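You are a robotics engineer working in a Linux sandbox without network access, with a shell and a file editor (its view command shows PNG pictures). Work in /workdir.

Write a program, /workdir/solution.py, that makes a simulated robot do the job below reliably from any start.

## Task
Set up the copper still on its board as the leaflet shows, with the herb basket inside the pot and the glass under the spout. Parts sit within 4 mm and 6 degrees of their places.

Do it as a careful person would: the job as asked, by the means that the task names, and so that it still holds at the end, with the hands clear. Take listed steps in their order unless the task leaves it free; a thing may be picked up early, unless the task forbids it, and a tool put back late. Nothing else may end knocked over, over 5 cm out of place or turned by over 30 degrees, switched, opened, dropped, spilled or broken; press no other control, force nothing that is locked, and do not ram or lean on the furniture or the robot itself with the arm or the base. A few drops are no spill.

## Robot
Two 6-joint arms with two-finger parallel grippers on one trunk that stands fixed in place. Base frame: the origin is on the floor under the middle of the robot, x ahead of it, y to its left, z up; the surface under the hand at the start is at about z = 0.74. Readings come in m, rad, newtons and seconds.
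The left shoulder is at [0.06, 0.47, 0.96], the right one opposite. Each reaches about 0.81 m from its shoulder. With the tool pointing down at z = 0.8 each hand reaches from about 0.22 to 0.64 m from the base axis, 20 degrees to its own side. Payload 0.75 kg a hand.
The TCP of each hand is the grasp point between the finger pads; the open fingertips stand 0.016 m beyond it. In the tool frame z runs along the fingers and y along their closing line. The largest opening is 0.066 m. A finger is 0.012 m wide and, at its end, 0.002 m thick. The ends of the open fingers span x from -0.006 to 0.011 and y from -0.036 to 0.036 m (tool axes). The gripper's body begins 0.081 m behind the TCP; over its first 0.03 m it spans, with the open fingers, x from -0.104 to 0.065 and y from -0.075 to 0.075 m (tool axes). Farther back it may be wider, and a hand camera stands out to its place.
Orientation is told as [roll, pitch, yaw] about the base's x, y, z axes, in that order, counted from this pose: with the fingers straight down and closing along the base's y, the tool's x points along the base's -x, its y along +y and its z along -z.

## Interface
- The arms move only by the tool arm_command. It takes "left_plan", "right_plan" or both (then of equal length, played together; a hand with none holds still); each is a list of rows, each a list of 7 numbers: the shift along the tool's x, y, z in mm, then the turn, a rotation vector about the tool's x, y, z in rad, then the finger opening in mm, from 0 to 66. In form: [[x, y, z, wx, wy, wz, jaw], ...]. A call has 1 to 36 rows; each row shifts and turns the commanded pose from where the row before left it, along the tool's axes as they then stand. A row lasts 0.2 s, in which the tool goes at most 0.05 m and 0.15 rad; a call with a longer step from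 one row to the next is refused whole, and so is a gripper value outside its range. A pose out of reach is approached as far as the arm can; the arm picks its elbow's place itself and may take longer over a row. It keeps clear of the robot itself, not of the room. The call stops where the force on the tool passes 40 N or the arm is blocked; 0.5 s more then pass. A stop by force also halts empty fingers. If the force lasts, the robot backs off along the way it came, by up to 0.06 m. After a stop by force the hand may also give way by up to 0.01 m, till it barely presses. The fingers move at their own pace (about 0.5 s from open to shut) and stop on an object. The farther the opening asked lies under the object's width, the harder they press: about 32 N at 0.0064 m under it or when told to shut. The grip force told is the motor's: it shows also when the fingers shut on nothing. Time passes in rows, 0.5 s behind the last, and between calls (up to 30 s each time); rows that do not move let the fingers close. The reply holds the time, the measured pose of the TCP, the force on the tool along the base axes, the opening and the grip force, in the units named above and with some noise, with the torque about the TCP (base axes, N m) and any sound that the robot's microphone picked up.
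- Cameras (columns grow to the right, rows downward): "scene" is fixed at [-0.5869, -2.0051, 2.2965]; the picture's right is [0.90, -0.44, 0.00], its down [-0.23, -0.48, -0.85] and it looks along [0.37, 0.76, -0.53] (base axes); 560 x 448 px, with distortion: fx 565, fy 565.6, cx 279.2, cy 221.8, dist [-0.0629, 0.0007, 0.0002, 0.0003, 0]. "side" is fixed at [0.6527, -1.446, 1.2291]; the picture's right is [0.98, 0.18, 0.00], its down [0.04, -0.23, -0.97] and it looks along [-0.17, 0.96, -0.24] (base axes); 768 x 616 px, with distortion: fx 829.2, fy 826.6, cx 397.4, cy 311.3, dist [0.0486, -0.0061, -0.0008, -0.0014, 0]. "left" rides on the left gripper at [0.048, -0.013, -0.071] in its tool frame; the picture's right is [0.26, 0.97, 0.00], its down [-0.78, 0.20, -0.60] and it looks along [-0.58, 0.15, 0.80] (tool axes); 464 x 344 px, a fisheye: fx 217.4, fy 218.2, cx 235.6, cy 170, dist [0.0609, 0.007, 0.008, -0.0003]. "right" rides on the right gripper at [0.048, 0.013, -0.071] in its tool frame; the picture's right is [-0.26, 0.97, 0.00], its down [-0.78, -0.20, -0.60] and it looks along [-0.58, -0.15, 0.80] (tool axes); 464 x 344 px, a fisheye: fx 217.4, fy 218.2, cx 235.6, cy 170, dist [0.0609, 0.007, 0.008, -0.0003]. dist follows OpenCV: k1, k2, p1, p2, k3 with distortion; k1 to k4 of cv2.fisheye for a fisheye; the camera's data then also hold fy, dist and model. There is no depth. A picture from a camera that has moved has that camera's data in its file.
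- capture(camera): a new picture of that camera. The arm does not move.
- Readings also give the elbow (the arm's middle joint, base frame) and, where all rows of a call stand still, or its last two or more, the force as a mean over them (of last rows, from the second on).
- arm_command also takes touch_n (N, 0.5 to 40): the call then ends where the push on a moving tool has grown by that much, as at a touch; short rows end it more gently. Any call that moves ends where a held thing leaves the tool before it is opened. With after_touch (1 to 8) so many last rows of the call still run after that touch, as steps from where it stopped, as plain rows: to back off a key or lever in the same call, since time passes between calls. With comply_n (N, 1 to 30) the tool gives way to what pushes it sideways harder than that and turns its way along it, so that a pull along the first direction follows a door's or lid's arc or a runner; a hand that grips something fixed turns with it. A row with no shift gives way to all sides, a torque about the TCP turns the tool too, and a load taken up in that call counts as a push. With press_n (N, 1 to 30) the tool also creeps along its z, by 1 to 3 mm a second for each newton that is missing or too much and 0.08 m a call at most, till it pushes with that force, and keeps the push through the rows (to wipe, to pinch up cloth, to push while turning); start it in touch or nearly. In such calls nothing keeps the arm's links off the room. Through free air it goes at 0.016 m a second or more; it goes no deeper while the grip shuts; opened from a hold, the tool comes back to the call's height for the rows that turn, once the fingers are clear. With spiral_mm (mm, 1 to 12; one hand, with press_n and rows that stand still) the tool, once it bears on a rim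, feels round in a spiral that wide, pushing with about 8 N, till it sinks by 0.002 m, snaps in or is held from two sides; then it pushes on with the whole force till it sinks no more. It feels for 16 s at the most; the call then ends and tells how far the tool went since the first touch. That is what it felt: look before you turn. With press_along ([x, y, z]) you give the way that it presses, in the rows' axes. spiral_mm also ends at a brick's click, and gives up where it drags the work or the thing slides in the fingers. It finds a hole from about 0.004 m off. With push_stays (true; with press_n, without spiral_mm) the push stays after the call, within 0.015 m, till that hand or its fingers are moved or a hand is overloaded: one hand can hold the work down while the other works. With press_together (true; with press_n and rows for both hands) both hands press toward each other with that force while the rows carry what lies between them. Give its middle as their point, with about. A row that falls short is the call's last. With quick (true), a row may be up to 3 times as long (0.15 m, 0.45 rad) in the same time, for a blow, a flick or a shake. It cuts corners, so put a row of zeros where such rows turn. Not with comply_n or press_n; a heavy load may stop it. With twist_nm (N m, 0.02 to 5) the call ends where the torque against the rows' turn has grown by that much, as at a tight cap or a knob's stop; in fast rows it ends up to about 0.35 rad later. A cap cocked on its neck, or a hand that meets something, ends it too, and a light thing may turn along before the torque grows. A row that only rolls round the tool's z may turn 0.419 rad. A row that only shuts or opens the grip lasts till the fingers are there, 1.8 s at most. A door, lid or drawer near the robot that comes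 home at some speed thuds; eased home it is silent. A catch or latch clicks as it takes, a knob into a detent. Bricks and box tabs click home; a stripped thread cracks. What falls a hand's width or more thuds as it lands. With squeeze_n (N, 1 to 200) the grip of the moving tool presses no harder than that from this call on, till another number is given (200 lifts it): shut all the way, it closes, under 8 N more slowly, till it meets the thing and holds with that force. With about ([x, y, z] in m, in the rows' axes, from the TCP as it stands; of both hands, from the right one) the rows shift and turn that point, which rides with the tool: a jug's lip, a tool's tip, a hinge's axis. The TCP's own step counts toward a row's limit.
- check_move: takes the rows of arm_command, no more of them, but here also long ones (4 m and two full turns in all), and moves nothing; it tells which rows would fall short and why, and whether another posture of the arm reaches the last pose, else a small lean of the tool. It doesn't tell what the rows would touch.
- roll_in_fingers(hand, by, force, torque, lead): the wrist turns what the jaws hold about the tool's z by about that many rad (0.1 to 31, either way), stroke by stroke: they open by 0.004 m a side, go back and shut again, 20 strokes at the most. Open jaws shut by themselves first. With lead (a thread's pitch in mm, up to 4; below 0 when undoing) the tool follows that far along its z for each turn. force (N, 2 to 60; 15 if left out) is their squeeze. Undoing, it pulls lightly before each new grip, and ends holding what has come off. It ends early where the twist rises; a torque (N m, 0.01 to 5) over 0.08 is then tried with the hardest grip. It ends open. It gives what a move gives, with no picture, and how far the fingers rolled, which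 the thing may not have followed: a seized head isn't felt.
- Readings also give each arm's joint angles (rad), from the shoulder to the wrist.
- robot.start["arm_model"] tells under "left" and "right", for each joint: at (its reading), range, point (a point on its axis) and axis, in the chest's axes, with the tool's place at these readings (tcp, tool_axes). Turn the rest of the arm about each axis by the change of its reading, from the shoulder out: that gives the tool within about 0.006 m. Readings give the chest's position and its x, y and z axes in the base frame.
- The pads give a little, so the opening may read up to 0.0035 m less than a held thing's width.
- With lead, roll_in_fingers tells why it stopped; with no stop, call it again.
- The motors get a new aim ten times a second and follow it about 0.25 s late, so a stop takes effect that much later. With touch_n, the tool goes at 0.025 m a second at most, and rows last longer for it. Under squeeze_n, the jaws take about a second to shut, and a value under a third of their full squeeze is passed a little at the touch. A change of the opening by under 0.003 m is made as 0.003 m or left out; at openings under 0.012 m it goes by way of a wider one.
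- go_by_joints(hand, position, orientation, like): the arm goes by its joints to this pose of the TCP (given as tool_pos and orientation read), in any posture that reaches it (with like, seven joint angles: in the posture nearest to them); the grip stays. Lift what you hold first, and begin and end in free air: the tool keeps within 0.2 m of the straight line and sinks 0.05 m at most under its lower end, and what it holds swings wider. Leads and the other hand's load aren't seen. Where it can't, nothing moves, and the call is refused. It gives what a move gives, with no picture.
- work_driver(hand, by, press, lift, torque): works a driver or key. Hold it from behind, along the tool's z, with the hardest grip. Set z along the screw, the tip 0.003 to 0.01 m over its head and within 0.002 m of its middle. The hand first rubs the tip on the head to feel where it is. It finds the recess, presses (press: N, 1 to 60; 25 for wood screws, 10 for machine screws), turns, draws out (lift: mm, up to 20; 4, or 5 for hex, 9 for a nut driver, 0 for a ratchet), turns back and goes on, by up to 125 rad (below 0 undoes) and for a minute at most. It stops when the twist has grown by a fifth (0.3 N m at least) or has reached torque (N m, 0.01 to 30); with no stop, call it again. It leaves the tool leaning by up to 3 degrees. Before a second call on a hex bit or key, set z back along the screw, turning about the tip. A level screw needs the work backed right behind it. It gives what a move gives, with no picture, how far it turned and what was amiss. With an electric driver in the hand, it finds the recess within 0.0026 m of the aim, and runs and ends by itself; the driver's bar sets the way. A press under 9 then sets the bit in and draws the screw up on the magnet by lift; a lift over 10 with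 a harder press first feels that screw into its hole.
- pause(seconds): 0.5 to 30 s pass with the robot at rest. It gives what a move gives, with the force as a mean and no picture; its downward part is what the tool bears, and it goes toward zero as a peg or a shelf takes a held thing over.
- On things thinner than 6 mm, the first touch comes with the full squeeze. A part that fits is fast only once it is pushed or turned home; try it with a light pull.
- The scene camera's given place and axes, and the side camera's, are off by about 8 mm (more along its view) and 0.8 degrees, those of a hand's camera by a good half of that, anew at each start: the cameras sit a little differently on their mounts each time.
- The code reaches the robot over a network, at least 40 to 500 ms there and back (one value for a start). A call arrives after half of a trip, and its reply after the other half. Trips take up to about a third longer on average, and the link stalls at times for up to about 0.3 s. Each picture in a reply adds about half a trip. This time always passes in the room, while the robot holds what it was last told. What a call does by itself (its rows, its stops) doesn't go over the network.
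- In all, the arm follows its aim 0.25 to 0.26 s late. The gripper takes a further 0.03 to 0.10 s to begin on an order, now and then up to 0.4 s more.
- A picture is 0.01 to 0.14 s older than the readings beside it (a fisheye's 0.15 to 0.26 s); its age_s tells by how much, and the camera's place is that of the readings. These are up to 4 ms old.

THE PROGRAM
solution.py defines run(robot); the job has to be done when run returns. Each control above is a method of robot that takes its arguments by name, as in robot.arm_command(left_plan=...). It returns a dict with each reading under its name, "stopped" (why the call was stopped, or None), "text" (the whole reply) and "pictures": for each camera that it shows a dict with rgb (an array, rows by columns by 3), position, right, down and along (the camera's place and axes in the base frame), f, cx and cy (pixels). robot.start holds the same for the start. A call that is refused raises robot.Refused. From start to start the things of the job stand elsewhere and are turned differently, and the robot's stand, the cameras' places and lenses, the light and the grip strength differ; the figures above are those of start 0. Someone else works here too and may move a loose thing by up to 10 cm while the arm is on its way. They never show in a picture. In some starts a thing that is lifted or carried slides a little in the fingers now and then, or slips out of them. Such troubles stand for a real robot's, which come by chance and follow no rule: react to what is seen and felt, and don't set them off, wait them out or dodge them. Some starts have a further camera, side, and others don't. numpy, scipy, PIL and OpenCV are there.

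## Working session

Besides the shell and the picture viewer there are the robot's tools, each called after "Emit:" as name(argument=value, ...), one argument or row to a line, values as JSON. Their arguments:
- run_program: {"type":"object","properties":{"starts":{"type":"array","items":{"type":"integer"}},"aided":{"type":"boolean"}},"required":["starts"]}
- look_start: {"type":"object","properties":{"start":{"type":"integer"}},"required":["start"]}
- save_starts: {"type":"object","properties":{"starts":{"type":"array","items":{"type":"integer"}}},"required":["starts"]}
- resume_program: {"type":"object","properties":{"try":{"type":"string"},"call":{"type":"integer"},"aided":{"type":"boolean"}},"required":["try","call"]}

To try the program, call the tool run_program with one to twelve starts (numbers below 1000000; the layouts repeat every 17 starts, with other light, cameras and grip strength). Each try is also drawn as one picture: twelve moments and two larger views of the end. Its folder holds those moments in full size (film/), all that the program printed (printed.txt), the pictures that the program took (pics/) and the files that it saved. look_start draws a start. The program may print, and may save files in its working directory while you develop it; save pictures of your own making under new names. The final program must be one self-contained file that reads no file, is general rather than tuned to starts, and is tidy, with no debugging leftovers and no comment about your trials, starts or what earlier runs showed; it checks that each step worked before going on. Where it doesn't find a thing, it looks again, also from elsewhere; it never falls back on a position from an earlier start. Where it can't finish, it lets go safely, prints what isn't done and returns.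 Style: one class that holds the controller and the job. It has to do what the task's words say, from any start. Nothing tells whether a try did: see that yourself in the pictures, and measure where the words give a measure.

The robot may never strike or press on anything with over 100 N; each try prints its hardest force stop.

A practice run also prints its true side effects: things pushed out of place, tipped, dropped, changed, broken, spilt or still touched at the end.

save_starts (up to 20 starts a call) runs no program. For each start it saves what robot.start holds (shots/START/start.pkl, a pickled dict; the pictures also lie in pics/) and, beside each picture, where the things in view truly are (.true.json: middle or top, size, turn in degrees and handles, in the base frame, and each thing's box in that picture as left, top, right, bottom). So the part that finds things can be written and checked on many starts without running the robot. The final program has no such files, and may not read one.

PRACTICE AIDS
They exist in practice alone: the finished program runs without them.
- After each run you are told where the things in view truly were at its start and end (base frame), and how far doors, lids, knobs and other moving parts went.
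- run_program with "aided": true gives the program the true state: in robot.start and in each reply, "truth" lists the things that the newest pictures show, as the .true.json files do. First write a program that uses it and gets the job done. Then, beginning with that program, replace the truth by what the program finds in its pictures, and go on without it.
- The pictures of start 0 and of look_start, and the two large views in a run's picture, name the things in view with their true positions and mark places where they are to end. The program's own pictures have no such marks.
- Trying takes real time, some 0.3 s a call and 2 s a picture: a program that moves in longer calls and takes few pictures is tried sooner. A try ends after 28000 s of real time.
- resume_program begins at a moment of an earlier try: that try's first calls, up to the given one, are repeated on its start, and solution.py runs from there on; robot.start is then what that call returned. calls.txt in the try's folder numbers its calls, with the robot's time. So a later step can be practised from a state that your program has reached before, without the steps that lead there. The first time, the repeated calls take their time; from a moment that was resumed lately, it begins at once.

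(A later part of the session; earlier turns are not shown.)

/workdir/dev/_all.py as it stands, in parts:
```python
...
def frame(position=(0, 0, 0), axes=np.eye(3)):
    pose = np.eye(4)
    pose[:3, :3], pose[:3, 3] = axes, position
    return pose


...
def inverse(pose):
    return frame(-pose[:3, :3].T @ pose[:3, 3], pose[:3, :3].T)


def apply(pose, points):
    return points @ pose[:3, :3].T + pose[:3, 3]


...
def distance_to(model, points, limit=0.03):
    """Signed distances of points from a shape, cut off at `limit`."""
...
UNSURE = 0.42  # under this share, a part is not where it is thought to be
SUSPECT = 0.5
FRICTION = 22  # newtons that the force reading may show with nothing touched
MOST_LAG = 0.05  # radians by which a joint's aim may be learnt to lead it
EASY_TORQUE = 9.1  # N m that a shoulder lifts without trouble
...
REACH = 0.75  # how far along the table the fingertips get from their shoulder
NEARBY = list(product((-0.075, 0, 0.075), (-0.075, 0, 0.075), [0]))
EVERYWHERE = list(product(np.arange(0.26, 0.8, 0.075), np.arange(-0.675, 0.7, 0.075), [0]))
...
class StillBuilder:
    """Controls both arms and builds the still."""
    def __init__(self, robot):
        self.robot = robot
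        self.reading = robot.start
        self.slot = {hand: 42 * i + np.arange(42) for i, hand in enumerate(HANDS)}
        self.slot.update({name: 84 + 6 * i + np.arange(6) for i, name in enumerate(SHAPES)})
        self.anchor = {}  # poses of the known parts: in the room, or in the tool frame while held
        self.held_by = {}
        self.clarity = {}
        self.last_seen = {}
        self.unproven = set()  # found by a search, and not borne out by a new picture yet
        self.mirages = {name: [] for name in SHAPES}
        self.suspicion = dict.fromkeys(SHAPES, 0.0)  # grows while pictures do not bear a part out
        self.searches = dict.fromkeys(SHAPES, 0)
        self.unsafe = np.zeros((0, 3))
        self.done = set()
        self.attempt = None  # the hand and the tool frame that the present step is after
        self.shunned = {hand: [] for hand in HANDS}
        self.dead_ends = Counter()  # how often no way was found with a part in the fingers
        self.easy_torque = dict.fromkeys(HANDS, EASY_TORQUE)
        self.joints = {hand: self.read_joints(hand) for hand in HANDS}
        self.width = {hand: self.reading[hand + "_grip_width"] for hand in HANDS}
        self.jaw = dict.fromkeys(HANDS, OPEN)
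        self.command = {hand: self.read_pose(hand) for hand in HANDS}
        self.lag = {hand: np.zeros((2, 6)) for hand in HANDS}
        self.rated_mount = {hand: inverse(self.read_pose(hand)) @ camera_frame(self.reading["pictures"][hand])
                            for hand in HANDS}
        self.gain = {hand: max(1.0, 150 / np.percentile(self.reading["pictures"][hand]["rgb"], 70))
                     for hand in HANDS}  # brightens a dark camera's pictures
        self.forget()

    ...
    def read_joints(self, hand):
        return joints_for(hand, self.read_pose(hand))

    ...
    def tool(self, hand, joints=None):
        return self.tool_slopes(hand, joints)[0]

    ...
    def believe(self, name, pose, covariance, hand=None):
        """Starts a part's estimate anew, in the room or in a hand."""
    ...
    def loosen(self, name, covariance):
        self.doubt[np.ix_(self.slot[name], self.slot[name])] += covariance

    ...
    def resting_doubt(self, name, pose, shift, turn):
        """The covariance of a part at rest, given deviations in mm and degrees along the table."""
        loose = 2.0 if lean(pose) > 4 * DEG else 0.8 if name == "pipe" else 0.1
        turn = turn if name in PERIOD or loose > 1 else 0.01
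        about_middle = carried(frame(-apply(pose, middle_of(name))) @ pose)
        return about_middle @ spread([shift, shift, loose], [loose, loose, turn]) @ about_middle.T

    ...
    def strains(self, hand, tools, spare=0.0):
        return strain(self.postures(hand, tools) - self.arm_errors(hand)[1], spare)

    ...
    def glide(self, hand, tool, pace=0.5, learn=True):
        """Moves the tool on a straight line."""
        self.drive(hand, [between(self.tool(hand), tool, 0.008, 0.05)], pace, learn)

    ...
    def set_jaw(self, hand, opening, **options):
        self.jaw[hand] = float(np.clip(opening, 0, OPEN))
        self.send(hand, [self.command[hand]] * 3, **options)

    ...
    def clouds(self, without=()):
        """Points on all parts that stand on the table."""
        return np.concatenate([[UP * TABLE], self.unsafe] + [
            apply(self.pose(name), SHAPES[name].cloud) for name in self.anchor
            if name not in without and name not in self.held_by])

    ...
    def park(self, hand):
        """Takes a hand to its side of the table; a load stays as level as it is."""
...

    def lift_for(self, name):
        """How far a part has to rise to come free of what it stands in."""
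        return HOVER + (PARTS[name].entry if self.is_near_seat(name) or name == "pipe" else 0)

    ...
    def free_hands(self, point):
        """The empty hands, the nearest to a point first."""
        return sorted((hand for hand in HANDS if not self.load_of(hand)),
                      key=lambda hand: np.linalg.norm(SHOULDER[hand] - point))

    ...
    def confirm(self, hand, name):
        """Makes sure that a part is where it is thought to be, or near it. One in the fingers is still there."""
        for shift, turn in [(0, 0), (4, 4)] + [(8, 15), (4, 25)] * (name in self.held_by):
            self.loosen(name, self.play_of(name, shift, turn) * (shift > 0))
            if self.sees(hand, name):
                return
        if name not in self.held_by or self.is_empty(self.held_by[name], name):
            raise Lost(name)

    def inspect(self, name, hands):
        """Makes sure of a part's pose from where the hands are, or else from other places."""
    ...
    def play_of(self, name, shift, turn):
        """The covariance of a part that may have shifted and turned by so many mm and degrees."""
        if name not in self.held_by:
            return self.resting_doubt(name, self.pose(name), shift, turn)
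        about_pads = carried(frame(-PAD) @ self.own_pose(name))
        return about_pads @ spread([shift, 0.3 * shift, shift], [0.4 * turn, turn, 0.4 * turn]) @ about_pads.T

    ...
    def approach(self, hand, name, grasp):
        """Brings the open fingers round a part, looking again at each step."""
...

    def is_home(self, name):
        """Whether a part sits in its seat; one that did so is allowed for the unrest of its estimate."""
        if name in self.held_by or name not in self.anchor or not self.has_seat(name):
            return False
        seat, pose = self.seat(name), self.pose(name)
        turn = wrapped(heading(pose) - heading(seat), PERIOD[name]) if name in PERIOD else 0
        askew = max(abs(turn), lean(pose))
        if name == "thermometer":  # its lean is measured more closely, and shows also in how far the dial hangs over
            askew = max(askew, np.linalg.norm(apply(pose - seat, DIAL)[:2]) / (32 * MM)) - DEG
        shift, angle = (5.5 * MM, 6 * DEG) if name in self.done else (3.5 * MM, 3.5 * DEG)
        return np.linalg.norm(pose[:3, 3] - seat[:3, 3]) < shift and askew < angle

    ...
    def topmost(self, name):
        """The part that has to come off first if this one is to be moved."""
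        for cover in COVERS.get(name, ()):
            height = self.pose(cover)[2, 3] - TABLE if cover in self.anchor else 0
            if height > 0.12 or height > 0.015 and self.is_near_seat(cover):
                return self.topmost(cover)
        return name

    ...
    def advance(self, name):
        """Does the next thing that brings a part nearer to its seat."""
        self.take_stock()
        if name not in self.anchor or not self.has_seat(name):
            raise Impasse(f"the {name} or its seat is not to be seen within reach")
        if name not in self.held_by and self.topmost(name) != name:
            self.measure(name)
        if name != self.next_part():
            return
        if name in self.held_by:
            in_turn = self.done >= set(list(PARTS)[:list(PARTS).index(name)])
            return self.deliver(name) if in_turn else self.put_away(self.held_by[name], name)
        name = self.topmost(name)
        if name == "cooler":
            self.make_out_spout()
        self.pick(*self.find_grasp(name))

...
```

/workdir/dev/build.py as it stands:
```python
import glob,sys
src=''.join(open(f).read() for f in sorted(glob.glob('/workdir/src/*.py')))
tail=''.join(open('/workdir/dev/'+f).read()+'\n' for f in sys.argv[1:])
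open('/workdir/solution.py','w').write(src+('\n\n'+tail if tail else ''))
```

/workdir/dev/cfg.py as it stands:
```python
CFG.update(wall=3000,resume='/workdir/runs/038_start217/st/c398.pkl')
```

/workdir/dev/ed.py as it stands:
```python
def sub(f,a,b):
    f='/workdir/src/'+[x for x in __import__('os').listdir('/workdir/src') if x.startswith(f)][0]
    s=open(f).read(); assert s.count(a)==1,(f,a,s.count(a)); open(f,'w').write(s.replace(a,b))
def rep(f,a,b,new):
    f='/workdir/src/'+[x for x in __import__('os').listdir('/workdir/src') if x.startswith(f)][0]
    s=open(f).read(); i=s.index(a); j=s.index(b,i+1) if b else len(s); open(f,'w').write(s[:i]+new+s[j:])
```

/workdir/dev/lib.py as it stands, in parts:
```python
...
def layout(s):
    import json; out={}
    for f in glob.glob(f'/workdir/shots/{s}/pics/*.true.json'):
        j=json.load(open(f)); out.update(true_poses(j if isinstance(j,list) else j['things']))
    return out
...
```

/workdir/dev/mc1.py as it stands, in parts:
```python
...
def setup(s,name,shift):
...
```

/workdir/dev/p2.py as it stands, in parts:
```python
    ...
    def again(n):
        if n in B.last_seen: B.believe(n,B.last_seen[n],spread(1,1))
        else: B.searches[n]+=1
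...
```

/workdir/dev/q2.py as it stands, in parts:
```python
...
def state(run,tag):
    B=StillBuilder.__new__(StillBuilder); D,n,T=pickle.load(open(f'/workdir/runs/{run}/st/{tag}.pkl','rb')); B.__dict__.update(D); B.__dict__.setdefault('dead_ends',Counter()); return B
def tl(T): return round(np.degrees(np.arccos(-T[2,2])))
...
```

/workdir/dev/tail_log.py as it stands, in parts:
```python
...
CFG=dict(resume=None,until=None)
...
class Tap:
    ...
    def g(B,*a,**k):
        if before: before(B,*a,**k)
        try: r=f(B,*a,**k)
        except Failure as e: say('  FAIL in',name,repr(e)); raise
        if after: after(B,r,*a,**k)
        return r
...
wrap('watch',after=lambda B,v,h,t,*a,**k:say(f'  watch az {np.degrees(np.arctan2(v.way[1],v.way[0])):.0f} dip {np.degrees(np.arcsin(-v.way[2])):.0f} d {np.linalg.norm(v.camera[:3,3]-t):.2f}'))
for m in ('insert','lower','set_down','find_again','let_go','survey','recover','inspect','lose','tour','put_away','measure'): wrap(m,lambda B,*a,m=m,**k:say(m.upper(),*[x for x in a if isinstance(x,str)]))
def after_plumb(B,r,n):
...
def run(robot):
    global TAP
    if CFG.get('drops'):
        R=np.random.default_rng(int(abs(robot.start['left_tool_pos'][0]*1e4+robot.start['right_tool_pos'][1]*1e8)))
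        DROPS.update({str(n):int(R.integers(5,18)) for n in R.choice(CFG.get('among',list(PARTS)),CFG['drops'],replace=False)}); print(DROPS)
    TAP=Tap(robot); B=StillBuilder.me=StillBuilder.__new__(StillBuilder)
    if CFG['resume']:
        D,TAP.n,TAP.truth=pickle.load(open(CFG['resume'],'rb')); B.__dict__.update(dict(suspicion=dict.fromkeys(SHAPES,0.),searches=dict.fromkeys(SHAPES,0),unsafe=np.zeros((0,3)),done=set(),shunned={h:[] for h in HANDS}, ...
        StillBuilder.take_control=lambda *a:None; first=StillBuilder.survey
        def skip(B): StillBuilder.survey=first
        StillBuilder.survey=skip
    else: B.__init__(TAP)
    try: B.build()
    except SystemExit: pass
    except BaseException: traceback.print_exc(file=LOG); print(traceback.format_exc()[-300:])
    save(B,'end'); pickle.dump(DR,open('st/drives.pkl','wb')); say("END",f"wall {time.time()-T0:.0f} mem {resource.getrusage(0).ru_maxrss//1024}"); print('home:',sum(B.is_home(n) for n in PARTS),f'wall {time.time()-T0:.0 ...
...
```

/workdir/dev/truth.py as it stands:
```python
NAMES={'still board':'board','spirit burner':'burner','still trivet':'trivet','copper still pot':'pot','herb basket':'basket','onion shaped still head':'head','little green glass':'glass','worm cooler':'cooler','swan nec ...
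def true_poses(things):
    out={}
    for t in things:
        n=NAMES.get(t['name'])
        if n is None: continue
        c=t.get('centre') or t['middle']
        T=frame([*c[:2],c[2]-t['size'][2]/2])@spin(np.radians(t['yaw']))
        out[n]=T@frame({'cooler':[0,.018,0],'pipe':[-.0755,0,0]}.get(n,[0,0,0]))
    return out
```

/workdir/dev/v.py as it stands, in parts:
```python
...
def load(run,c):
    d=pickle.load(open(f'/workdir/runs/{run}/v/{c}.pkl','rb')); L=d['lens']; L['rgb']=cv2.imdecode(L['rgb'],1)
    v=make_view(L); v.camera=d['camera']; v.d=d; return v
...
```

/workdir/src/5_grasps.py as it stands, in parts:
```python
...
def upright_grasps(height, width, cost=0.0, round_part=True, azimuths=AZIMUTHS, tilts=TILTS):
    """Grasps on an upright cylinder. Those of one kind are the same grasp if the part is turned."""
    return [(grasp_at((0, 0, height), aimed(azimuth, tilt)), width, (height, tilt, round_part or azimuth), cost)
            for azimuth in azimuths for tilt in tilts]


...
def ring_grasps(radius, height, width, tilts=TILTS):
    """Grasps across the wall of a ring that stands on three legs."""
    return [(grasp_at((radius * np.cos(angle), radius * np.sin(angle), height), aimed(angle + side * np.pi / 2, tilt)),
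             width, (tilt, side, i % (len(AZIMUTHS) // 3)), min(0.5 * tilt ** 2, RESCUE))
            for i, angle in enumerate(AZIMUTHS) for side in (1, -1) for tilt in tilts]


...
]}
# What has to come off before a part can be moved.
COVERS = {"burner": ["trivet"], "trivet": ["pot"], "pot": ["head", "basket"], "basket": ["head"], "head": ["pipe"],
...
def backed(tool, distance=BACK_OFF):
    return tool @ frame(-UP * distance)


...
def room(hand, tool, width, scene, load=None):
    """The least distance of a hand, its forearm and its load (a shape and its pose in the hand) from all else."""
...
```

```bash
cd /workdir/dev; export OMP_NUM_THREADS=1 OPENBLAS_NUM_THREADS=1; python - <<'E'
from ed import *
sub('6e',"""            self.loosen(name, self.play_of(name, shift, turn) * (shift > 0))
""","""            if shift and self.doubt.diagonal()[self.slot[name][3:]].max() < MOST_DOUBT ** 2:
                self.loosen(name, self.play_of(name, shift, turn))
""")
sub('6a',"""SUSPECT = 0.5
""","""SUSPECT = 0.5
MOST_DOUBT = 25 * DEG  # with more doubt about its turn, a part's outline would fit anything
""")
sub('6a',"""NEARBY = ""","""SEAT_REACH = 0.735  # how far from a shoulder a part can still be seated
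NEARBY = """)
sub('5_',"""# What has to come off before""","""# The board is taken by the cooler's stand: round its column, or across its rim.
BOARD_GRASPS = [(frame(np.r_[COOLER_AT, 0] * MM) @ grasp, (width + 14) * MM, cost) for grasp, width, _, cost in
                upright_grasps(58, 42.6, tilts=TILTS[-4:]) + ring_grasps(42.4, 111, 2)]
# What has to come off before""")
sub('6d',"""    def lift_for(self, name):""",'''    def way_back(self):
        """The shift toward its former place that brings the seats of a board that was moved within reach again."""
        seats = apply(self.pose("board"), np.c_[[POT_AT, COOLER_AT, GLASS_AT], np.zeros(3)] * MM)
        way = (self.last_seen.get("board", self.pose("board")) - self.pose("board"))[:3, 3] * [1, 1, 0]
        for shift in np.linspace(0 * way, way, 21):
            distances = [np.linalg.norm((seats + shift - SHOULDER[hand])[:, :2], axis=1) for hand in HANDS]
            if np.min(distances, 0).max() < SEAT_REACH:
                break
        return shift

    def board_grasp(self, shift):
        """A free hand, a grasp and an opening with which the board can be slid, or None."""
        pose, scene, others = self.pose("board"), self.clouds(), self.clouds(["board", *self.done])[1:]
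        if distance_to(SHAPES["board"], apply(inverse(frame(shift) @ pose), others)).min(initial=1) < 3 * MM:
            return None
        best = np.inf, None
        for hand, (grasp, opening, cost) in product(self.free_hands(pose[:3, 3]), BOARD_GRASPS):
            tools = np.array([pose @ grasp, backed(pose @ grasp), backed(frame(shift) @ pose @ grasp)])
            cost += self.strains(hand, tools).sum()
            if (cost < best[0] and min(room(hand, tool, opening, scene) for tool in tools[:2]) > 1.5 * MM
                    and room(hand, tools[2], opening, others) > 5 * MM):
                best = cost, (hand, grasp, opening)
        return best[1]

    def lift_for(self, name):''')
sub('6e',"""    def is_home(self, name):""",'''    def pull_board(self, shift, hand, grasp, opening):
        """Slides the board along the table, with what is seated on it."""
        self.pulls += 1
        self.park(OTHER[hand])
        self.jaw[hand] = opening
        self.approach(hand, "board", grasp)
        self.set_jaw(hand, 0)
        start = self.tool(hand)
        with suppress(Failure):
            self.glide(hand, frame(shift) @ start, 0.2, learn=False)
        moved = frame((self.tool(hand) - start)[:3, 3] * [1, 1, 0])
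        for name in ("board", *self.done):
            self.believe(name, moved @ self.pose(name), self.resting_doubt(name, self.pose(name), 5, 5))
        self.set_jaw(hand, opening)
        self.glide(hand, backed(self.tool(hand)))
        for name in ("board", *self.done):
            self.inspect(name, [hand])

    def is_home(self, name):''')
sub('6e',"""        if name not in self.held_by and self.topmost(name) != name:
""","""        shift = self.way_back()
        if np.linalg.norm(shift) > 8 * MM and self.pulls < 3 and "pot" not in self.done:
            grasp = self.board_grasp(shift)
            if grasp:
                return self.pull_board(shift, *grasp)
        if name not in self.held_by and self.topmost(name) != name:
""")
sub('6a',"""        self.easy_torque = dict""","""        self.pulls = 0
        self.easy_torque = dict""")
E
sed -i 's/dead_ends=Counter()));/dead_ends=Counter(),pulls=0));/' tail_log.py; sed -i "s/'put_away','measure')/'put_away','measure','pull_board')/" tail_log.py
cat > t5.py <<'E'
from mc1 import *
R=np.random.default_rng(0)
for s in (7,2,5,9,1,0,4):
    for a,d in ((0,.05),(0,.09),(-.8,.07),(.8,.07)):
        B,_=setup(s,'board',[d*np.cos(a),d*np.sin(a),0])
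        if B is None: print(s,a,d,'blocked'); continue
        B.last_seen={'board':layout(s)['board']}; B.done=set(); w=B.way_back()
        if np.linalg.norm(w)<.008: print(s,a,d,'no need'); continue
        t=time.time(); g=B.board_grasp(w)
        print(s,a,d,(w*1e3).round(),g and (g[0],tl(g[1]),g[2],B.strains(g[0],B.pose('board')@g[1]).round(1)),round(time.time()-t,1))
E
python t5.py; awk 'length>120' ../src/*
```

```text
7 0 0.05 [-48.   0.   0.] ('left', 75, 0.056600000000000004, np.float64(1.0)) 0.6
7 0 0.09 [-90.   0.   0.] ('left', 52, 0.016, np.float64(2.9)) 0.6
7 -0.8 0.07 blocked
7 0.8 0.07 blocked
2 0 0.05 [-25.   0.   0.] ('left', 53, 0.016, np.float64(1.9)) 0.6
2 0 0.09 [-67.   0.   0.] None 0.5
2 -0.8 0.07 blocked
2 0.8 0.07 no need
5 0 0.05 [-35.   0.   0.] ('left', 30, 0.016, np.float64(0.0)) 0.7
5 0 0.09 [-76.   0.   0.] ('left', 38, 0.016, np.float64(0.0)) 0.6
5 -0.8 0.07 [-41.  43.   0.] ('right', 30, 0.016, np.float64(0.0)) 0.8
5 0.8 0.07 no need
9 0 0.05 [-18.   0.   0.] ('right', 30, 0.016, np.float64(0.0)) 0.6
9 0 0.09 [-58.   0.   0.] ('right', 38, 0.016, np.float64(0.1)) 0.6
9 -0.8 0.07 [-29.  30.   0.] ('right', 23, 0.016, np.float64(0.0)) 0.8
9 0.8 0.07 no need
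1 0 0.05 no need
1 0 0.09 no need
1 -0.8 0.07 no need
1 0.8 0.07 no need
0 0 0.05 no need
0 0 0.09 no need
0 -0.8 0.07 no need
0 0.8 0.07 blocked
4 0 0.05 no need
4 0 0.09 [-9.  0.  0.] ('right', 38, 0.016, np.float64(0.0)) 0.5
4 -0.8 0.07 blocked
4 0.8 0.07 no need
```

```bash
cd /workdir; echo "CFG.update(wall=3000,resume='/workdir/runs/038_start211/st/c70.pkl')" > dev/cfg.py; python dev/build.py tail_log.py; sed -n 68,72p runs/038_start211/calls.txt | cut -c1-100
```

```text
68 166.0 s arm_command
69 169.3 s arm_command
70 174.7 s arm_command
71 178.8 s arm_command
72 184.1 s arm_command
```

Emit:
resume_program(
  try="038_start211",
  call=70,
  aided=true,
)

```text
start 211: the program ran to its end; ended at 1050 s after 469 calls; force stops 0; side effects: none; picture: runs/040_start211/film.png
truly, at the start (base frame, m): still board middle [0.551, 0.07, 0.798], turned 2.0 degrees; spirit burner middle [0.44, 0.241, 0.761], turned -7.0 degrees; still trivet middle [0.32, 0.135, 0.773], turned 6.0 degrees; copper still pot middle [0.594, 0.274, 0.792], turned 83.0 degrees; herb basket middle [0.471, 0.346, 0.772], turned -176.0 degrees; onion shaped still head middle [0.732, 0.405, 0.791], turned -30.0 degrees; little green glass middle [0.508, -0.265, 0.767], turned -163.0 degrees; worm cooler middle [0.342, -0.315, 0.788], turned 35.0 degrees; swan neck pipe middle [0.598, -0.173, 0.82], turned -98.0 degrees; dial thermometer middle [0.51, -0.387, 0.761], turned -133.0 degrees; thermometer holder middle [0.465, -0.185, 0.753], turned -90.0 degrees; pipe rest middle [0.597, -0.177, 0.791], turned -98.0 degrees
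truly, at the end (base frame, m): still board middle [0.556, 0.071, 0.798], turned 5.0 degrees; spirit burner middle [0.476, 0.083, 0.779], turned -24.0 degrees; still trivet middle [0.476, 0.083, 0.791], turned 125.0 degrees; copper still pot middle [0.475, 0.084, 0.868], turned 63.0 degrees; herb basket middle [0.476, 0.085, 0.914], turned 130.0 degrees; onion shaped still head middle [0.476, 0.084, 0.959], turned -56.0 degrees; little green glass middle [0.642, 0.023, 0.785], turned -91.0 degrees; worm cooler middle [0.638, 0.078, 0.888], turned 4.0 degrees; swan neck pipe middle [0.551, 0.089, 0.988], turned 4.0 degrees; dial thermometer middle [0.475, 0.083, 1.057], turned -163.0 degrees
The still is set up.
home: 9 wall 1175
```

```bash
cd /workdir; awk '$1<=135' runs/040_start211/log.txt | cut -c1-150 | grep -v "watch az"; python dev/sum.py 040; cd dev; python z28.py 040 | tail -5
```

```text
70 t175 ===== burner wall 106
73 t185   jaw r 66 -> 66.1 F 0.2
73 t185 LOSE board
73 t185 FIND_AGAIN board
75 t191  look r rest89 pipe88 triv87 pot76 head83 | grip (0.2 -0.1 24.9) w46.4 lean 0.4 | true z1064 tilt 0 d(7.1 2.8 2.1)
77 t195  look r pipe70 rest90 pot85 triv90 head58 | grip (0.2 -0.1 24.9) w46.4 lean 0.5 | true z1064 tilt 0 d(7.2 2.7 2.1)
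79 t203  look r triv85 rest88 pipe77 pot80 cool81 bask81 glas92 | grip (0.2 -0.1 24.9) w46.4 lean 0.5 | true z1064 tilt 0 d(6.2 2.6 2.1)
80 t214 INSERT left burner
82 t222  look l boar75 pot85 burn72 | grip (0.3 -0.1 24.8) w46.4 | seat (-0.3 -1.0 23.0) lean 0.3 | true z781 tilt 0 d(6.9 1.6 0.4)
84 t229  look r boar65 rest90 pipe99 pot81 burn87 | grip (0.2 -0.1 25.1) w46.4 | seat (-0.4 -2.2 23.9) lean 0.3 | true z783 tilt 0 d(7.3 1.4 -0.7)
89 t235  look l boar75 pot89 burn76 | grip (0.2 -0.1 25.0) w46.4 | seat (0.4 -1.0 16.2) lean 0.2 | true z775 tilt 0 d(7.1 1.7 -0.4)
91 t238  look r boar86 rest91 pipe90 pot82 burn81 bask82 head73 | grip (0.2 -0.1 24.9) w46.4 | seat (0.1 -1.0 16.8) lean 0.2 | true z775 tilt 0 d(6.7 
93 t240  look l boar74 pot94 burn77 | grip (0.3 -0.0 24.9) w46.4 | seat (0.2 0.1 10.9) lean 0.3 | true z769 tilt 0 d(7.8 1.6 0.2)
94 t240  look r boar87 rest92 pipe88 pot85 burn81 bask84 head74 | grip (0.3 -0.0 24.8) w46.4 | seat (0.2 0.1 11.0) lean 0.3 | true z769 tilt 0 d(7.8 1
94 t240 LOWER left burner
96 t242  look l boar73 pot87 burn77 | grip (0.5 -0.0 24.5) w46.4 | seat (-0.1 -0.3 -0.0) lean 0.1 | true z758 tilt 0 d(7.5 1.1 0.3)
97 t242  look r boar90 rest91 pipe86 pot82 burn75 bask85 head76 | grip (0.6 -0.0 24.5) w46.4 | seat (-0.1 -0.3 -0.1) lean 0.1 | true z759 tilt 0 d(7.4
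97 t242 LET_GO left burner
98 t245   jaw l 60 -> 60.4 F 0.1
99 t245  look l boar74 pot92 burn79 | seat (-0.7 -0.3 -0.3) lean 0.2 | true z758 tilt 0 d(7.0 1.0 -0.0)
100 t247 INSPECT burner
101 t247  look l boar76 pot86 burn68 | seat (-0.7 -0.4 -0.2) lean 0.3 | true z758 tilt 0 d(7.1 0.9 0.0)
102 t247  look r boar84 rest90 pipe82 pot87 burn75 bask84 head78 | seat (-0.6 -0.5 -0.2) lean 0.4 | true z758 tilt 0 d(7.1 0.8 0.1)
102 t247 ===== trivet wall 185
102 t247 PULL_BOARD left
105 t263  look l boar71 rest93 pipe91 lean 0.0 | true z740 tilt 0 d(6.9 2.1 -0.1)
107 t267  look l boar73 lean 0.0 | true z740 tilt 0 d(6.9 2.1 -0.1)
109 t269  look l boar72 lean 0.0 | true z740 tilt 0 d(6.9 2.1 -0.1)
112 t272  look l boar66 lean 0.0 | true z740 tilt 0 d(6.9 2.1 -0.1)
113 t274   jaw l 0 -> 42.2 F 31.9
114 t278    drive l 1 err (2.4 6.6 -1.0) 1.1deg F(-0.7 2.7 -0.3)
115 t279   jaw l 57 -> 57.0 F 0.1
116 t281 INSPECT board
117 t281    MOVED board (-45.0 4.0 0.0) yaw 3.0 tilt 0
117 t281    MOVED burner (-46.0 1.0 0.0) yaw 3.0 tilt 0
117 t281  look l boar76 pot78 rest92 pipe89 lean 0.0 | true z740 tilt 0 d(6.8 2.2 -0.1)
117 t281 INSPECT burner
118 t281  look l boar76 pot76 rest89 pipe85 lean 0.0 | true z740 tilt 0 d(6.8 2.2 -0.1)
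120 t285  look l boar75 rest86 pipe93 pot84 burn74 lean 0.0 | true z740 tilt 0 d(6.8 2.5 -0.1)
120 t285 PICK left trivet tilt 0 at (45.6 6.0 60.5) from (32.7 13.7 74.0) q (0.8 0.6 1.6 0.0 0.9 -0.5)
122 t294  look l boar82 triv90 pot84 rest56 pipe95 lean 0.1 | true z740 tilt 0 d(6.9 2.4 -0.0)
124 t297  look l boar80 triv83 pot88 rest66 pipe85 glas89 lean 0.1 | true z740 tilt 0 d(6.9 2.3 -0.0)
126 t299  look l boar81 triv76 pot92 rest75 pipe96 glas86 lean 0.1 | true z740 tilt 0 d(7.0 2.3 -0.0)
128 t301  look l boar79 triv77 rest83 glas86 lean 0.1 | true z740 tilt 0 d(7.0 2.2 -0.0)
130 t304   jaw l 0 -> 6.8 F 32.2
132 t305  look l boar79 triv78 pot91 rest69 glas88 | grip (45.3 5.7 60.8) w6.8 lean 0.8 | true z758 tilt 0 d(6.5 0.7 0.1)
132 t305 INSERT left trivet
135 t316  look l boar73 triv82 pot74 burn58 | grip (45.3 5.6 61.4) w6.8 | seat (-0.0 -1.1 24.6) yaw 0.1 lean 0.5 | true z783 tilt 1 d(6.6 1.3 -0.1)
## 040_start211
  70 burn 72s low1 slide0 sup68/77 (-0.6 -0.5 -0.2) 73:FIND
  102 triv 94s low1 slide1 sup76/82 (0.5 -1.0 -0.3) yaw -0.0 117:MOVED board (-45.0 4.0 0.0); 117:MOVED burner (-46.0 1.0 0.0); 120:l0
  153 pot 63s low1 slide0 sup62/70 (0.2 0.5 -0.1) 153:l22
  192 bask 69s low1 slide0 sup64/80 (0.5 -0.7 -0.1) 192:l30
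  238 head 73s low1 slide0 sup60/73 (-0.8 0.1 -0.1) 238:l45
  281 glas 95s low1 slide0 sup61/86 (1.1 0.1 -0.0) 281:r60; 317:MOVED basket (-2.0 1.0 0.0); 317:MOVED head (-1.0 2.0 0.0)
  337 cool 176s low1 slide0 sup67/79 (-0.1 1.1 -0.4) yaw 1.3 348:r7; 360:SET_; 372:l75
  421 pipe 112s low1 slide0 sup75/87 (-0.5 0.8 -0.1) yaw -0.2 421:r90; 443:MOVED rest (-1.0 -5.0 0.0)
  478 ther 75s low1 slide0 sup71/85 (-0.5 -0.2 0.3) 478:r68
  525 revi 46s low0 slide0 sup0/0  
   539 1050 END wall 1175 mem 214
head 1 mean [-0.36  1.82] dist [1.86 1.86 1.86] tilt 0.0 yaw 0.0 est [1.02 1.02 1.02]
thermometer 1 mean [-1.45  0.91] dist [1.71 1.71 1.71] tilt 0.0 yaw 0.0 est [1.58 1.58 1.58]
glass 1 mean [-0.41 -0.01] dist [0.41 0.41 0.41] tilt 0.0 yaw 0.0 est [0.25 0.25 0.25]
cooler 1 mean [ 0.4  -0.67] dist [0.78 0.78 0.78] tilt 0.0 yaw 0.9999999999999887 est 
pipe 1 mean [-0.71  0.27] dist [0.76 0.76 0.76] tilt 0.0 yaw 0.9999999999999887 est 
```

```bash
cd /workdir; cat >> dev/tail_log.py <<'E'
if CFG.get('pull'):
    _survey=StillBuilder.survey
    def survey_pull(B):
        global SEAT_REACH
        _survey(B); B.last_seen['board']=frame([-.042,0,0])@B.pose('board'); SEAT_REACH=0.66
    StillBuilder.survey=survey_pull
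E
echo "CFG.update(wall=3000,pull=1,until='trivet')" > dev/cfg.py; python dev/build.py tail_log.py
```

```text
(no output)
```

Emit:
run_program(
  starts=[5,9,2,22],
  aided=true,
)

```text
start 5: the program ran to its end; ended at 289 s after 111 calls; force stops 0; side effects: none; picture: runs/041_start5/film.png
truly, at the start (base frame, m): still board middle [0.546, 0.04, 0.798], turned 176.0 degrees; spirit burner middle [0.332, 0.143, 0.761], turned -32.0 degrees; still trivet middle [0.307, 0.375, 0.773], turned 33.0 degrees; copper still pot middle [0.545, 0.291, 0.792], turned -71.0 degrees; herb basket middle [0.699, 0.274, 0.772], turned -147.0 degrees; onion shaped still head middle [0.647, 0.506, 0.791], turned 121.0 degrees; little green glass middle [0.349, -0.112, 0.767], turned -49.0 degrees; worm cooler middle [0.402, -0.396, 0.788], turned -2.0 degrees; swan neck pipe middle [0.595, -0.296, 0.82], turned -66.0 degrees; dial thermometer middle [0.482, -0.321, 0.761], turned 4.0 degrees; thermometer holder middle [0.465, -0.185, 0.753], turned -90.0 degrees
truly, at the end (base frame, m): still board middle [0.509, 0.042, 0.798], turned 174.0 degrees; spirit burner middle [0.585, 0.016, 0.779], turned 59.0 degrees; still trivet middle [0.307, 0.375, 0.773], turned 33.0 degrees; copper still pot middle [0.545, 0.291, 0.792], turned -71.0 degrees; herb basket middle [0.699, 0.274, 0.772], turned -147.0 degrees; onion shaped still head middle [0.647, 0.506, 0.791], turned 121.0 degrees; little green glass middle [0.349, -0.112, 0.767], turned -49.0 degrees; worm cooler middle [0.402, -0.396, 0.788], turned -2.0 degrees; swan neck pipe middle [0.595, -0.296, 0.82], turned -66.0 degrees; dial thermometer middle [0.482, -0.321, 0.761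], turned 4.0 degrees; thermometer holder middle [0.465, -0.185, 0.753], turned -90.0 degrees; leaflet middle [0.85, -0.032, 0.873], turned -84.0 degrees; pipe rest middle [0.597, -0.299, 0.791], turned -66.0 degrees
Trouble with the burner: the burner is not where it was
home: 1 wall 351

start 9: the program ran to its end; ended at 320 s after 132 calls; force stops 0; side effects: none; picture: runs/041_start9/film.png
truly, at the start (base frame, m): still board middle [0.559, -0.046, 0.798], turned -113.0 degrees; spirit burner middle [0.368, -0.056, 0.761], turned 48.0 degrees; still trivet middle [0.316, 0.365, 0.773], turned 20.0 degrees; copper still pot middle [0.337, 0.214, 0.792], turned 77.0 degrees; herb basket middle [0.458, 0.394, 0.772], turned -63.0 degrees; onion shaped still head middle [0.576, 0.33, 0.791], turned -19.0 degrees; little green glass middle [0.36, -0.338, 0.767], turned -22.0 degrees; worm cooler middle [0.467, -0.491, 0.788], turned 11.0 degrees; swan neck pipe middle [0.6, -0.36, 0.82], turned -81.0 degrees; dial thermometer middle [0.32, -0.134, 0.761], turned -92.0 degrees; thermometer holder middle [0.465, -0.285, 0.753], turned -90.0 degrees
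truly, at the end (base frame, m): still board middle [0.525, -0.05, 0.798], turned -119.0 degrees; spirit burner middle [0.579, 0.009, 0.779], turned 64.0 degrees; still trivet middle [0.316, 0.365, 0.773], turned 20.0 degrees; copper still pot middle [0.337, 0.214, 0.792], turned 77.0 degrees; herb basket middle [0.458, 0.394, 0.772], turned -63.0 degrees; onion shaped still head middle [0.576, 0.33, 0.791], turned -19.0 degrees; little green glass middle [0.36, -0.338, 0.767], turned -22.0 degrees; worm cooler middle [0.467, -0.491, 0.788], turned 11.0 degrees; swan neck pipe middle [0.6, -0.36, 0.82], turned -81.0 degrees; dial thermometer middle [0.32, -0.134, 0.761], turned -92.0 degrees; thermometer holder middle [0.465, -0.285, 0.753], turned -90.0 degrees; leaflet middle [0.863, -0.074, 0.873], turned -82.0 degrees; pipe rest middle [0.6, -0.365, 0.791], turned -81.0 degrees
home: 1 wall 361

start 2: the program ran to its end; ended at 245 s after 108 calls; force stops 0; side effects: none; picture: runs/041_start2/film.png
truly, at the start (base frame, m): still board middle [0.587, 0.084, 0.798], turned -94.0 degrees; spirit burner middle [0.301, 0.013, 0.761], turned -67.0 degrees; still trivet middle [0.404, 0.436, 0.773], turned 15.0 degrees; copper still pot middle [0.381, 0.198, 0.792], turned 163.0 degrees; herb basket middle [0.555, 0.35, 0.772], turned 126.0 degrees; onion shaped still head middle [0.574, 0.553, 0.791], turned -177.0 degrees; little green glass middle [0.535, -0.396, 0.767], turned -41.0 degrees; worm cooler middle [0.373, -0.268, 0.788], turned -7.0 degrees; swan neck pipe middle [0.59, -0.218, 0.82], turned -78.0 degrees; dial thermometer middle [0.413, -0.122, 0.761], turned 31.0 degrees; thermometer holder middle [0.465, -0.185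, 0.753], turned -90.0 degrees; pipe rest middle [0.591, -0.222, 0.791], turned -78.0 degrees
truly, at the end (base frame, m): still board middle [0.551, 0.088, 0.798], turned -96.0 degrees; spirit burner middle [0.577, 0.163, 0.779], turned 42.0 degrees; still trivet middle [0.404, 0.436, 0.773], turned 15.0 degrees; copper still pot middle [0.381, 0.198, 0.792], turned 163.0 degrees; herb basket middle [0.555, 0.35, 0.772], turned 126.0 degrees; onion shaped still head middle [0.574, 0.553, 0.791], turned -177.0 degrees; little green glass middle [0.535, -0.396, 0.767], turned -41.0 degrees; worm cooler middle [0.373, -0.268, 0.788], turned -7.0 degrees; swan neck pipe middle [0.59, -0.218, 0.82], turned -78.0 degrees; dial thermometer middle [0.413, -0.122, 0.761], turned 31.0 degrees; thermometer holder middle [0.465, -0.185, 0.753], turned -90.0 degrees; pipe rest middle [0.591, -0.222, 0.791], turned -78.0 degrees; leaflet middle [0.856, -0.046, 0.873], turned -87.0 degrees
home: 1 wall 308

start 22: the program ran to its end; ended at 264 s after 133 calls; force stops 0; side effects: none; picture: runs/041_start22/film.png
truly, at the start (base frame, m): still board middle [0.546, 0.04, 0.798], turned 176.0 degrees; spirit burner middle [0.332, 0.143, 0.761], turned -32.0 degrees; still trivet middle [0.307, 0.375, 0.773], turned 33.0 degrees; copper still pot middle [0.545, 0.291, 0.792], turned -71.0 degrees; herb basket middle [0.699, 0.274, 0.772], turned -147.0 degrees; onion shaped still head middle [0.647, 0.506, 0.791], turned 121.0 degrees; little green glass middle [0.349, -0.112, 0.767], turned -49.0 degrees; worm cooler middle [0.402, -0.396, 0.788], turned -2.0 degrees; swan neck pipe middle [0.595, -0.296, 0.82], turned -66.0 degrees; dial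 thermometer middle [0.482, -0.321, 0.761], turned 4.0 degrees; thermometer holder middle [0.465, -0.185, 0.753], turned -90.0 degrees; pipe rest middle [0.597, -0.299, 0.791], turned -66.0 degrees
truly, at the end (base frame, m): still board middle [0.512, 0.034, 0.798], turned 172.0 degrees; spirit burner middle [0.587, 0.006, 0.779], turned -7.0 degrees; still trivet middle [0.307, 0.375, 0.773], turned 33.0 degrees; copper still pot middle [0.545, 0.291, 0.792], turned -71.0 degrees; herb basket middle [0.699, 0.274, 0.772], turned -147.0 degrees; onion shaped still head middle [0.647, 0.506, 0.791], turned 121.0 degrees; little green glass middle [0.349, -0.112, 0.767], turned -49.0 degrees; worm cooler middle [0.402, -0.396, 0.788], turned -2.0 degrees; swan neck pipe middle [0.595, -0.296, 0.82], turned -66.0 degrees; dial thermometer middle [0.482, -0.321, 0.761], turned 4.0 degrees; thermometer holder middle [0.465, -0.185, 0.753], turned -90.0 degrees; leaflet middle [0.85, -0.032, 0.873], turned -84.0 degrees; pipe rest middle [0.597, -0.299, 0.791], turned -66.0 degrees; yard rosemary jar lid middle [0.9, -0.33, 0.832], turned -90.0 degrees; yard rosemary jar middle [0.9, -0.33, 0.787], turned -90.0 degrees
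home: 1 wall 342
```

```bash
cd /workdir; for r in 5 9 2 22; do echo "# $r"; grep -E "PULL|MOVED|FAIL|jaw . 0|LOSE|FIND|!!|boar\?" runs/041_start$r/log.txt | cut -c1-130; done
```

```text
# 5
46 t105 PULL_BOARD left
55 t150   jaw l 0 -> 3.3 F 30.7
59 t157    MOVED board (-37.0 2.0 0.0) yaw -2.0 tilt 0
64 t171   FAIL in pick Lost('the burner is not where it was')
64 t171   FAIL in advance Lost('the burner is not where it was')
69 t187 LOSE burner
69 t187 FIND_AGAIN burner
87 t242   jaw l 0 -> 46.2 F 30.9
# 9
46 t122 PULL_BOARD right
60 t178   jaw r 0 -> 3.4 F 33.4
64 t187    MOVED board (-29.0 -2.0 0.0) yaw -4.0 tilt 0
64 t187 PULL_BOARD right
76 t208   jaw r 0 -> 3.2 F 33.2
80 t216    MOVED board (-6.0 -2.0 0.0) yaw -1.0 tilt 0
92 t248   jaw l 0 -> 46.5 F 33.0
# 2
46 t105 PULL_BOARD left
63 t162   jaw l 0 -> 4.2 F 32.6
67 t169    MOVED board (-36.0 4.0 0.0) yaw -2.0 tilt 0
81 t196   jaw l 0 -> 46.7 F 32.1
# 22
46 t102 PULL_BOARD left
59 t152   jaw l 0 -> 3.3 F 33.0
63 t159    MOVED board (-35.0 -5.0 0.0) yaw -4.0 tilt 0
79 t187   jaw l 0 -> 46.2 F 33.1
114 t241    MOVED board (2.0 -1.0 0.0) yaw 0.0 tilt 0
```

```bash
cd /workdir; awk '$1>=46 && $1<=82' runs/041_start5/log.txt | cut -c1-150; cd dev; export OMP_NUM_THREADS=1 OPENBLAS_NUM_THREADS=1; python v.py 041_start5 63 64
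```

```text
46 t105 ===== burner wall 183
46 t105 PULL_BOARD left
48 t141  look l boar73 cool84 glas86 lean 0.0 | true z740 tilt 0 d(1.1 5.2 0.0)
50 t143  look l boar70 glas85 hold89 lean 0.0 | true z740 tilt 0 d(1.1 5.2 0.0)
52 t146  look l boar72 glas85 lean 0.0 | true z740 tilt 0 d(1.1 5.2 0.0)
54 t148  look l boar71 glas89 lean 0.0 | true z740 tilt 0 d(1.1 5.2 0.0)
55 t150   jaw l 0 -> 3.3 F 30.7
56 t153    drive l 1 err (6.0 3.9 -0.0) 0.8deg F(12.3 -11.0 0.3)
57 t155   jaw l 16 -> 16.3 F 0.3
58 t157 INSPECT board
59 t157    MOVED board (-37.0 2.0 0.0) yaw -2.0 tilt 0
59 t157  look l boar72 rest77 pipe82 glas89 lean 0.0 | true z740 tilt 0 d(1.1 5.3 0.0)
59 t157 PICK left burner tilt 45 at (0.0 0.0 24.0) from (33.3 14.8 74.0) q (0.6 0.9 1.3 0.6 1.5 -2.5)
61 t169  look l boar80 triv85 burn86 lean 0.0 | true z740 tilt 0 d(1.1 5.4 -0.0)
63 t171  look l boar85 burn?8 glas84 lean 0.0 | true z740 tilt 0 d(13.1 -84.6 -0.0)
64 t171  look l boar85 burn?10 glas83 lean 0.0 | true z740 tilt 0 d(13.1 -84.5 -0.0)
64 t171   FAIL in pick Lost('the burner is not where it was')
64 t171   FAIL in advance Lost('the burner is not where it was')
64 t171 RECOVER
65 t173   jaw l 66 -> 66.0 F 0.0
69 t187   jaw r 66 -> 66.0 F 0.1
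69 t187 LOSE burner
69 t187 FIND_AGAIN burner
71 t192  look l boar79 pot85 rest84 pipe68 cool86 glas88
71 t192   watch az -67 dip 61 d 0.25
73 t198  look l boar74 triv94 cool96
73 t198   watch az -157 dip 61 d 0.25
76 t211  look l boar76 triv79
76 t211   watch az 83 dip 61 d 0.25
76 t211 PICK left burner tilt 52 at (0.0 0.0 24.0) from (32.1 23.8 74.0) q (0.4 0.8 1.6 0.6 1.5 -2.7)
79 t232  look l boar80 triv85 burn90 glas85 lean 0.1 | true z740 tilt 0 d(0.4 5.4 -0.1)
81 t234  look l boar92 triv76 burn82 glas85 lean 0.2 | true z740 tilt 0 d(0.2 5.3 -0.0)
```

View /workdir/dev/a.png

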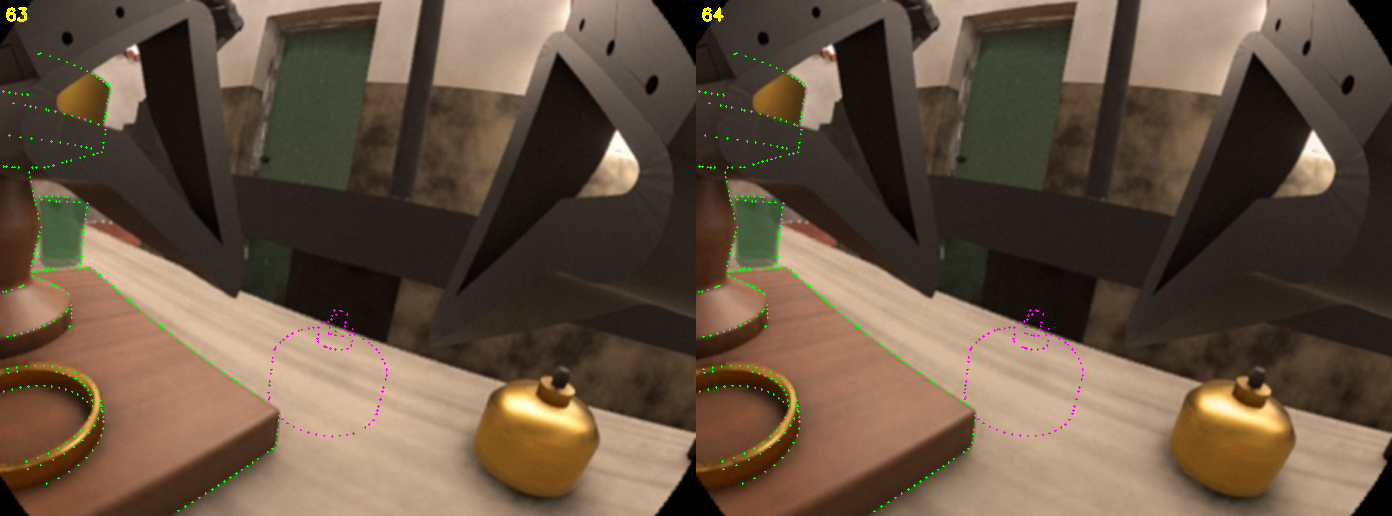

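```bash
cd /workdir; grep -c "out of reach, appr" runs/0[234]*/log.txt | grep -v ":0"; grep -l "out of reach" runs/03[457]*/printed.txt; cd dev; export OMP_NUM_THREADS=1 OPENBLAS_NUM_THREADS=1; python - <<'E'
from q2 import *
import os
print(sorted(os.listdir('/workdir/runs/039_start217/st')))
for tag in ('c855','c871','end'):
    try: B=state('039_start217',tag)
    except Exception as e: print(tag,e); continue
    for h in HANDS: print(tag,h,np.array(B.reading[h+'_joint angles']),B.read_joints(h),B.reading[h+'_tool_pos'])
D=pickle.load(open('/workdir/runs/039_start217/st/drives.pkl','rb'))
for d in D:
    if 861<=d['n']<=872: print(d['n'],d['hand'],d['q0'],d['want'],d.get('q1'))
E
```

```text
runs/039_start217/log.txt:90
['c398.pkl', 'c423.pkl', 'c461.pkl', 'c481.pkl', 'c527.pkl', 'c563.pkl', 'c599.pkl', 'c631.pkl', 'c663.pkl', 'c694.pkl', 'c728.pkl', 'c761.pkl', 'c794.pkl', 'c827.pkl', 'c856.pkl', 'c863.pkl', 'c871.pkl', 'c917.pkl', 'c963.pkl', 'drives.pkl', 'end.pkl', 'pipe.pkl']
c855 [Errno 2] No such file or directory: '/workdir/runs/039_start217/st/c855.pkl'
c871 left [ 0.17 -0.6   0.    2.02 -0.09  1.44 -0.03] [ 0.17 -0.6   2.02 -0.09  1.43 -0.03] [0.2932, 0.4474, 1.0967]
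c871 right [ 0.03 -0.3   0.    1.85  0.03  1.69 -1.24] [ 0.03 -0.3   1.86  0.03  1.69 -1.24] [0.3077, -0.457, 1.0702]
end left [ 0.17 -0.6   0.    2.01 -0.09  1.44 -0.03] [ 0.17 -0.6   2.02 -0.09  1.43 -0.03] [0.2934, 0.4474, 1.0964]
end right [ 0.21 -0.57  0.    1.97 -0.89  2.19 -3.06] [ 0.22 -0.57  1.97 -0.89  2.19 -3.05] [0.1718, -0.5748, 1.1756]
863 right [ 1.15  0.29  1.47 -1.62  1.29 -1.91] [-0.44  0.68  2.06  1.87  0.86 -2.27] None
868 right [ 0.09  0.47  1.88  0.54  1.62 -1.64] [ 0.09  0.19  1.68  0.61  2.   -1.37] None
869 right [ 0.48  0.2   2.04 -0.16  2.19 -2.1 ] [ 0.15 -0.58  2.   -0.02  1.4   0.03] [ 0.03 -0.3   1.86  0.03  1.69 -1.24]
871 right [ 0.03 -0.3   1.86  0.03  1.69 -1.24] [ 2.23 -0.05  2.09  0.53  1.2  -1.89] None
872 right [ 0.75 -0.82  2.42 -0.11  2.11 -2.71] [ 2.24 -0.28  2.32  0.57  1.06 -1.67] None
```

```bash
cd /workdir; python dev/build.py; cp -r src src_042; cp solution.py dev/solution_042.py; wc -l solution.py; awk 'length>120' solution.py | wc -l; python -m pyflakes solution.py 2>&1 | head; grep -nE "open\(|pickle|truth|print\(|import " solution.py; sed -n 1,22p solution.py; grep -n "def forget" -A4 solution.py; grep -c "self.forget" solution.py; cat dev/ends.py; tail -3 dev/ends.txt
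```

```text
2514 solution.py
0
python3.13: No module named pyflakes
7:from collections import Counter
8:from contextlib import suppress
9:from itertools import product
10:from types import SimpleNamespace
12:import cv2
13:import numpy as np
14:from scipy.interpolate import CubicSpline
15:from scipy.linalg import block_diag
16:from scipy.sparse.csgraph import dijkstra
17:from scipy.spatial import ConvexHull, cKDTree
18:from scipy.spatial.transform import Rotation
2487:                print(f"Trouble with the {name or 'last look'}: {failure}")
2501:        print("Not in place: " + ", ".join(undone) if undone else "The still is set up.")
2509:            print(f"Giving up: {reason}")
"""Sets up the copper still on its board, in the order of the leaflet.

The hand cameras are matched against outline models of the parts. One Kalman
filter holds the errors of both arms and the poses of all parts. One hand
carries a part while the other hand's camera watches it go into its seat.
"""
from collections import Counter
from contextlib import suppress
from itertools import product
from types import SimpleNamespace

import cv2
import numpy as np
from scipy.interpolate import CubicSpline
from scipy.linalg import block_diag
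from scipy.sparse.csgraph import dijkstra
from scipy.spatial import ConvexHull, cKDTree
from scipy.spatial.transform import Rotation

MM = 1e-3
DEG = np.pi / 180
UP = np.array([0.0, 0.0, 1.0])
1110:    def forget(self):
1111-        self.state = np.zeros(84 + 6 * len(SHAPES))
1112-        self.doubt = block_diag(ARM_ERRORS, ARM_ERRORS, np.zeros((6 * len(SHAPES),) * 2))
1113-
1114-    def read_pose(self, hand):
1
import numpy as np
P=(-78.2,18.1); at=dict(burner=P,trivet=P,pot=P,basket=P,head=P,glass=(81.9,-55.3),cooler=(81.9,.5),pipe=(-2.7,18.1),thermo=P)
for l in open('ends.txt'):
    G=[list(map(float,g.split())) for g in l.split('|')]; s,x,y,a=G[0]; out=''
    for (n,p),g in zip(at.items(),G[1:]):
        e=abs(complex(g[0]-x,g[1]-y)*1e3*np.exp(-1j*np.radians(a))-complex(*p)); per=120 if n=='trivet' else 360
        out+=f' {n} {e:.1f}'+(f'/{abs((g[2]-a+per/2)%per-per/2):.0f}°' if len(g)>2 else '')
    print(int(s),out)
221 0.473 -0.024 -165 | 0.553 -0.019 | 0.553 -0.021 -44 | 0.552 -0.019 | 0.553 -0.02 | 0.552 -0.02 | 0.378 0.007 | 0.394 -0.045 -165 | 0.479 -0.04 -164 | 0.551 -0.019
222 0.455 -0.055 29 | 0.378 -0.078 | 0.377 -0.077 149 | 0.376 -0.077 | 0.376 -0.077 | 0.376 -0.077 | 0.554 -0.064 | 0.526 -0.016 28 | 0.443 -0.04 29 | 0.376 -0.076
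223 0.587 0.084 -94 | 0.61 0.161 | 0.611 0.161 -93 | 0.61 0.16 | 0.61 0.16 | 0.611 0.161 | 0.528 0.005 | 0.583 0.002 -94 | 0.606 0.086 -93 | 0.61 0.162
```

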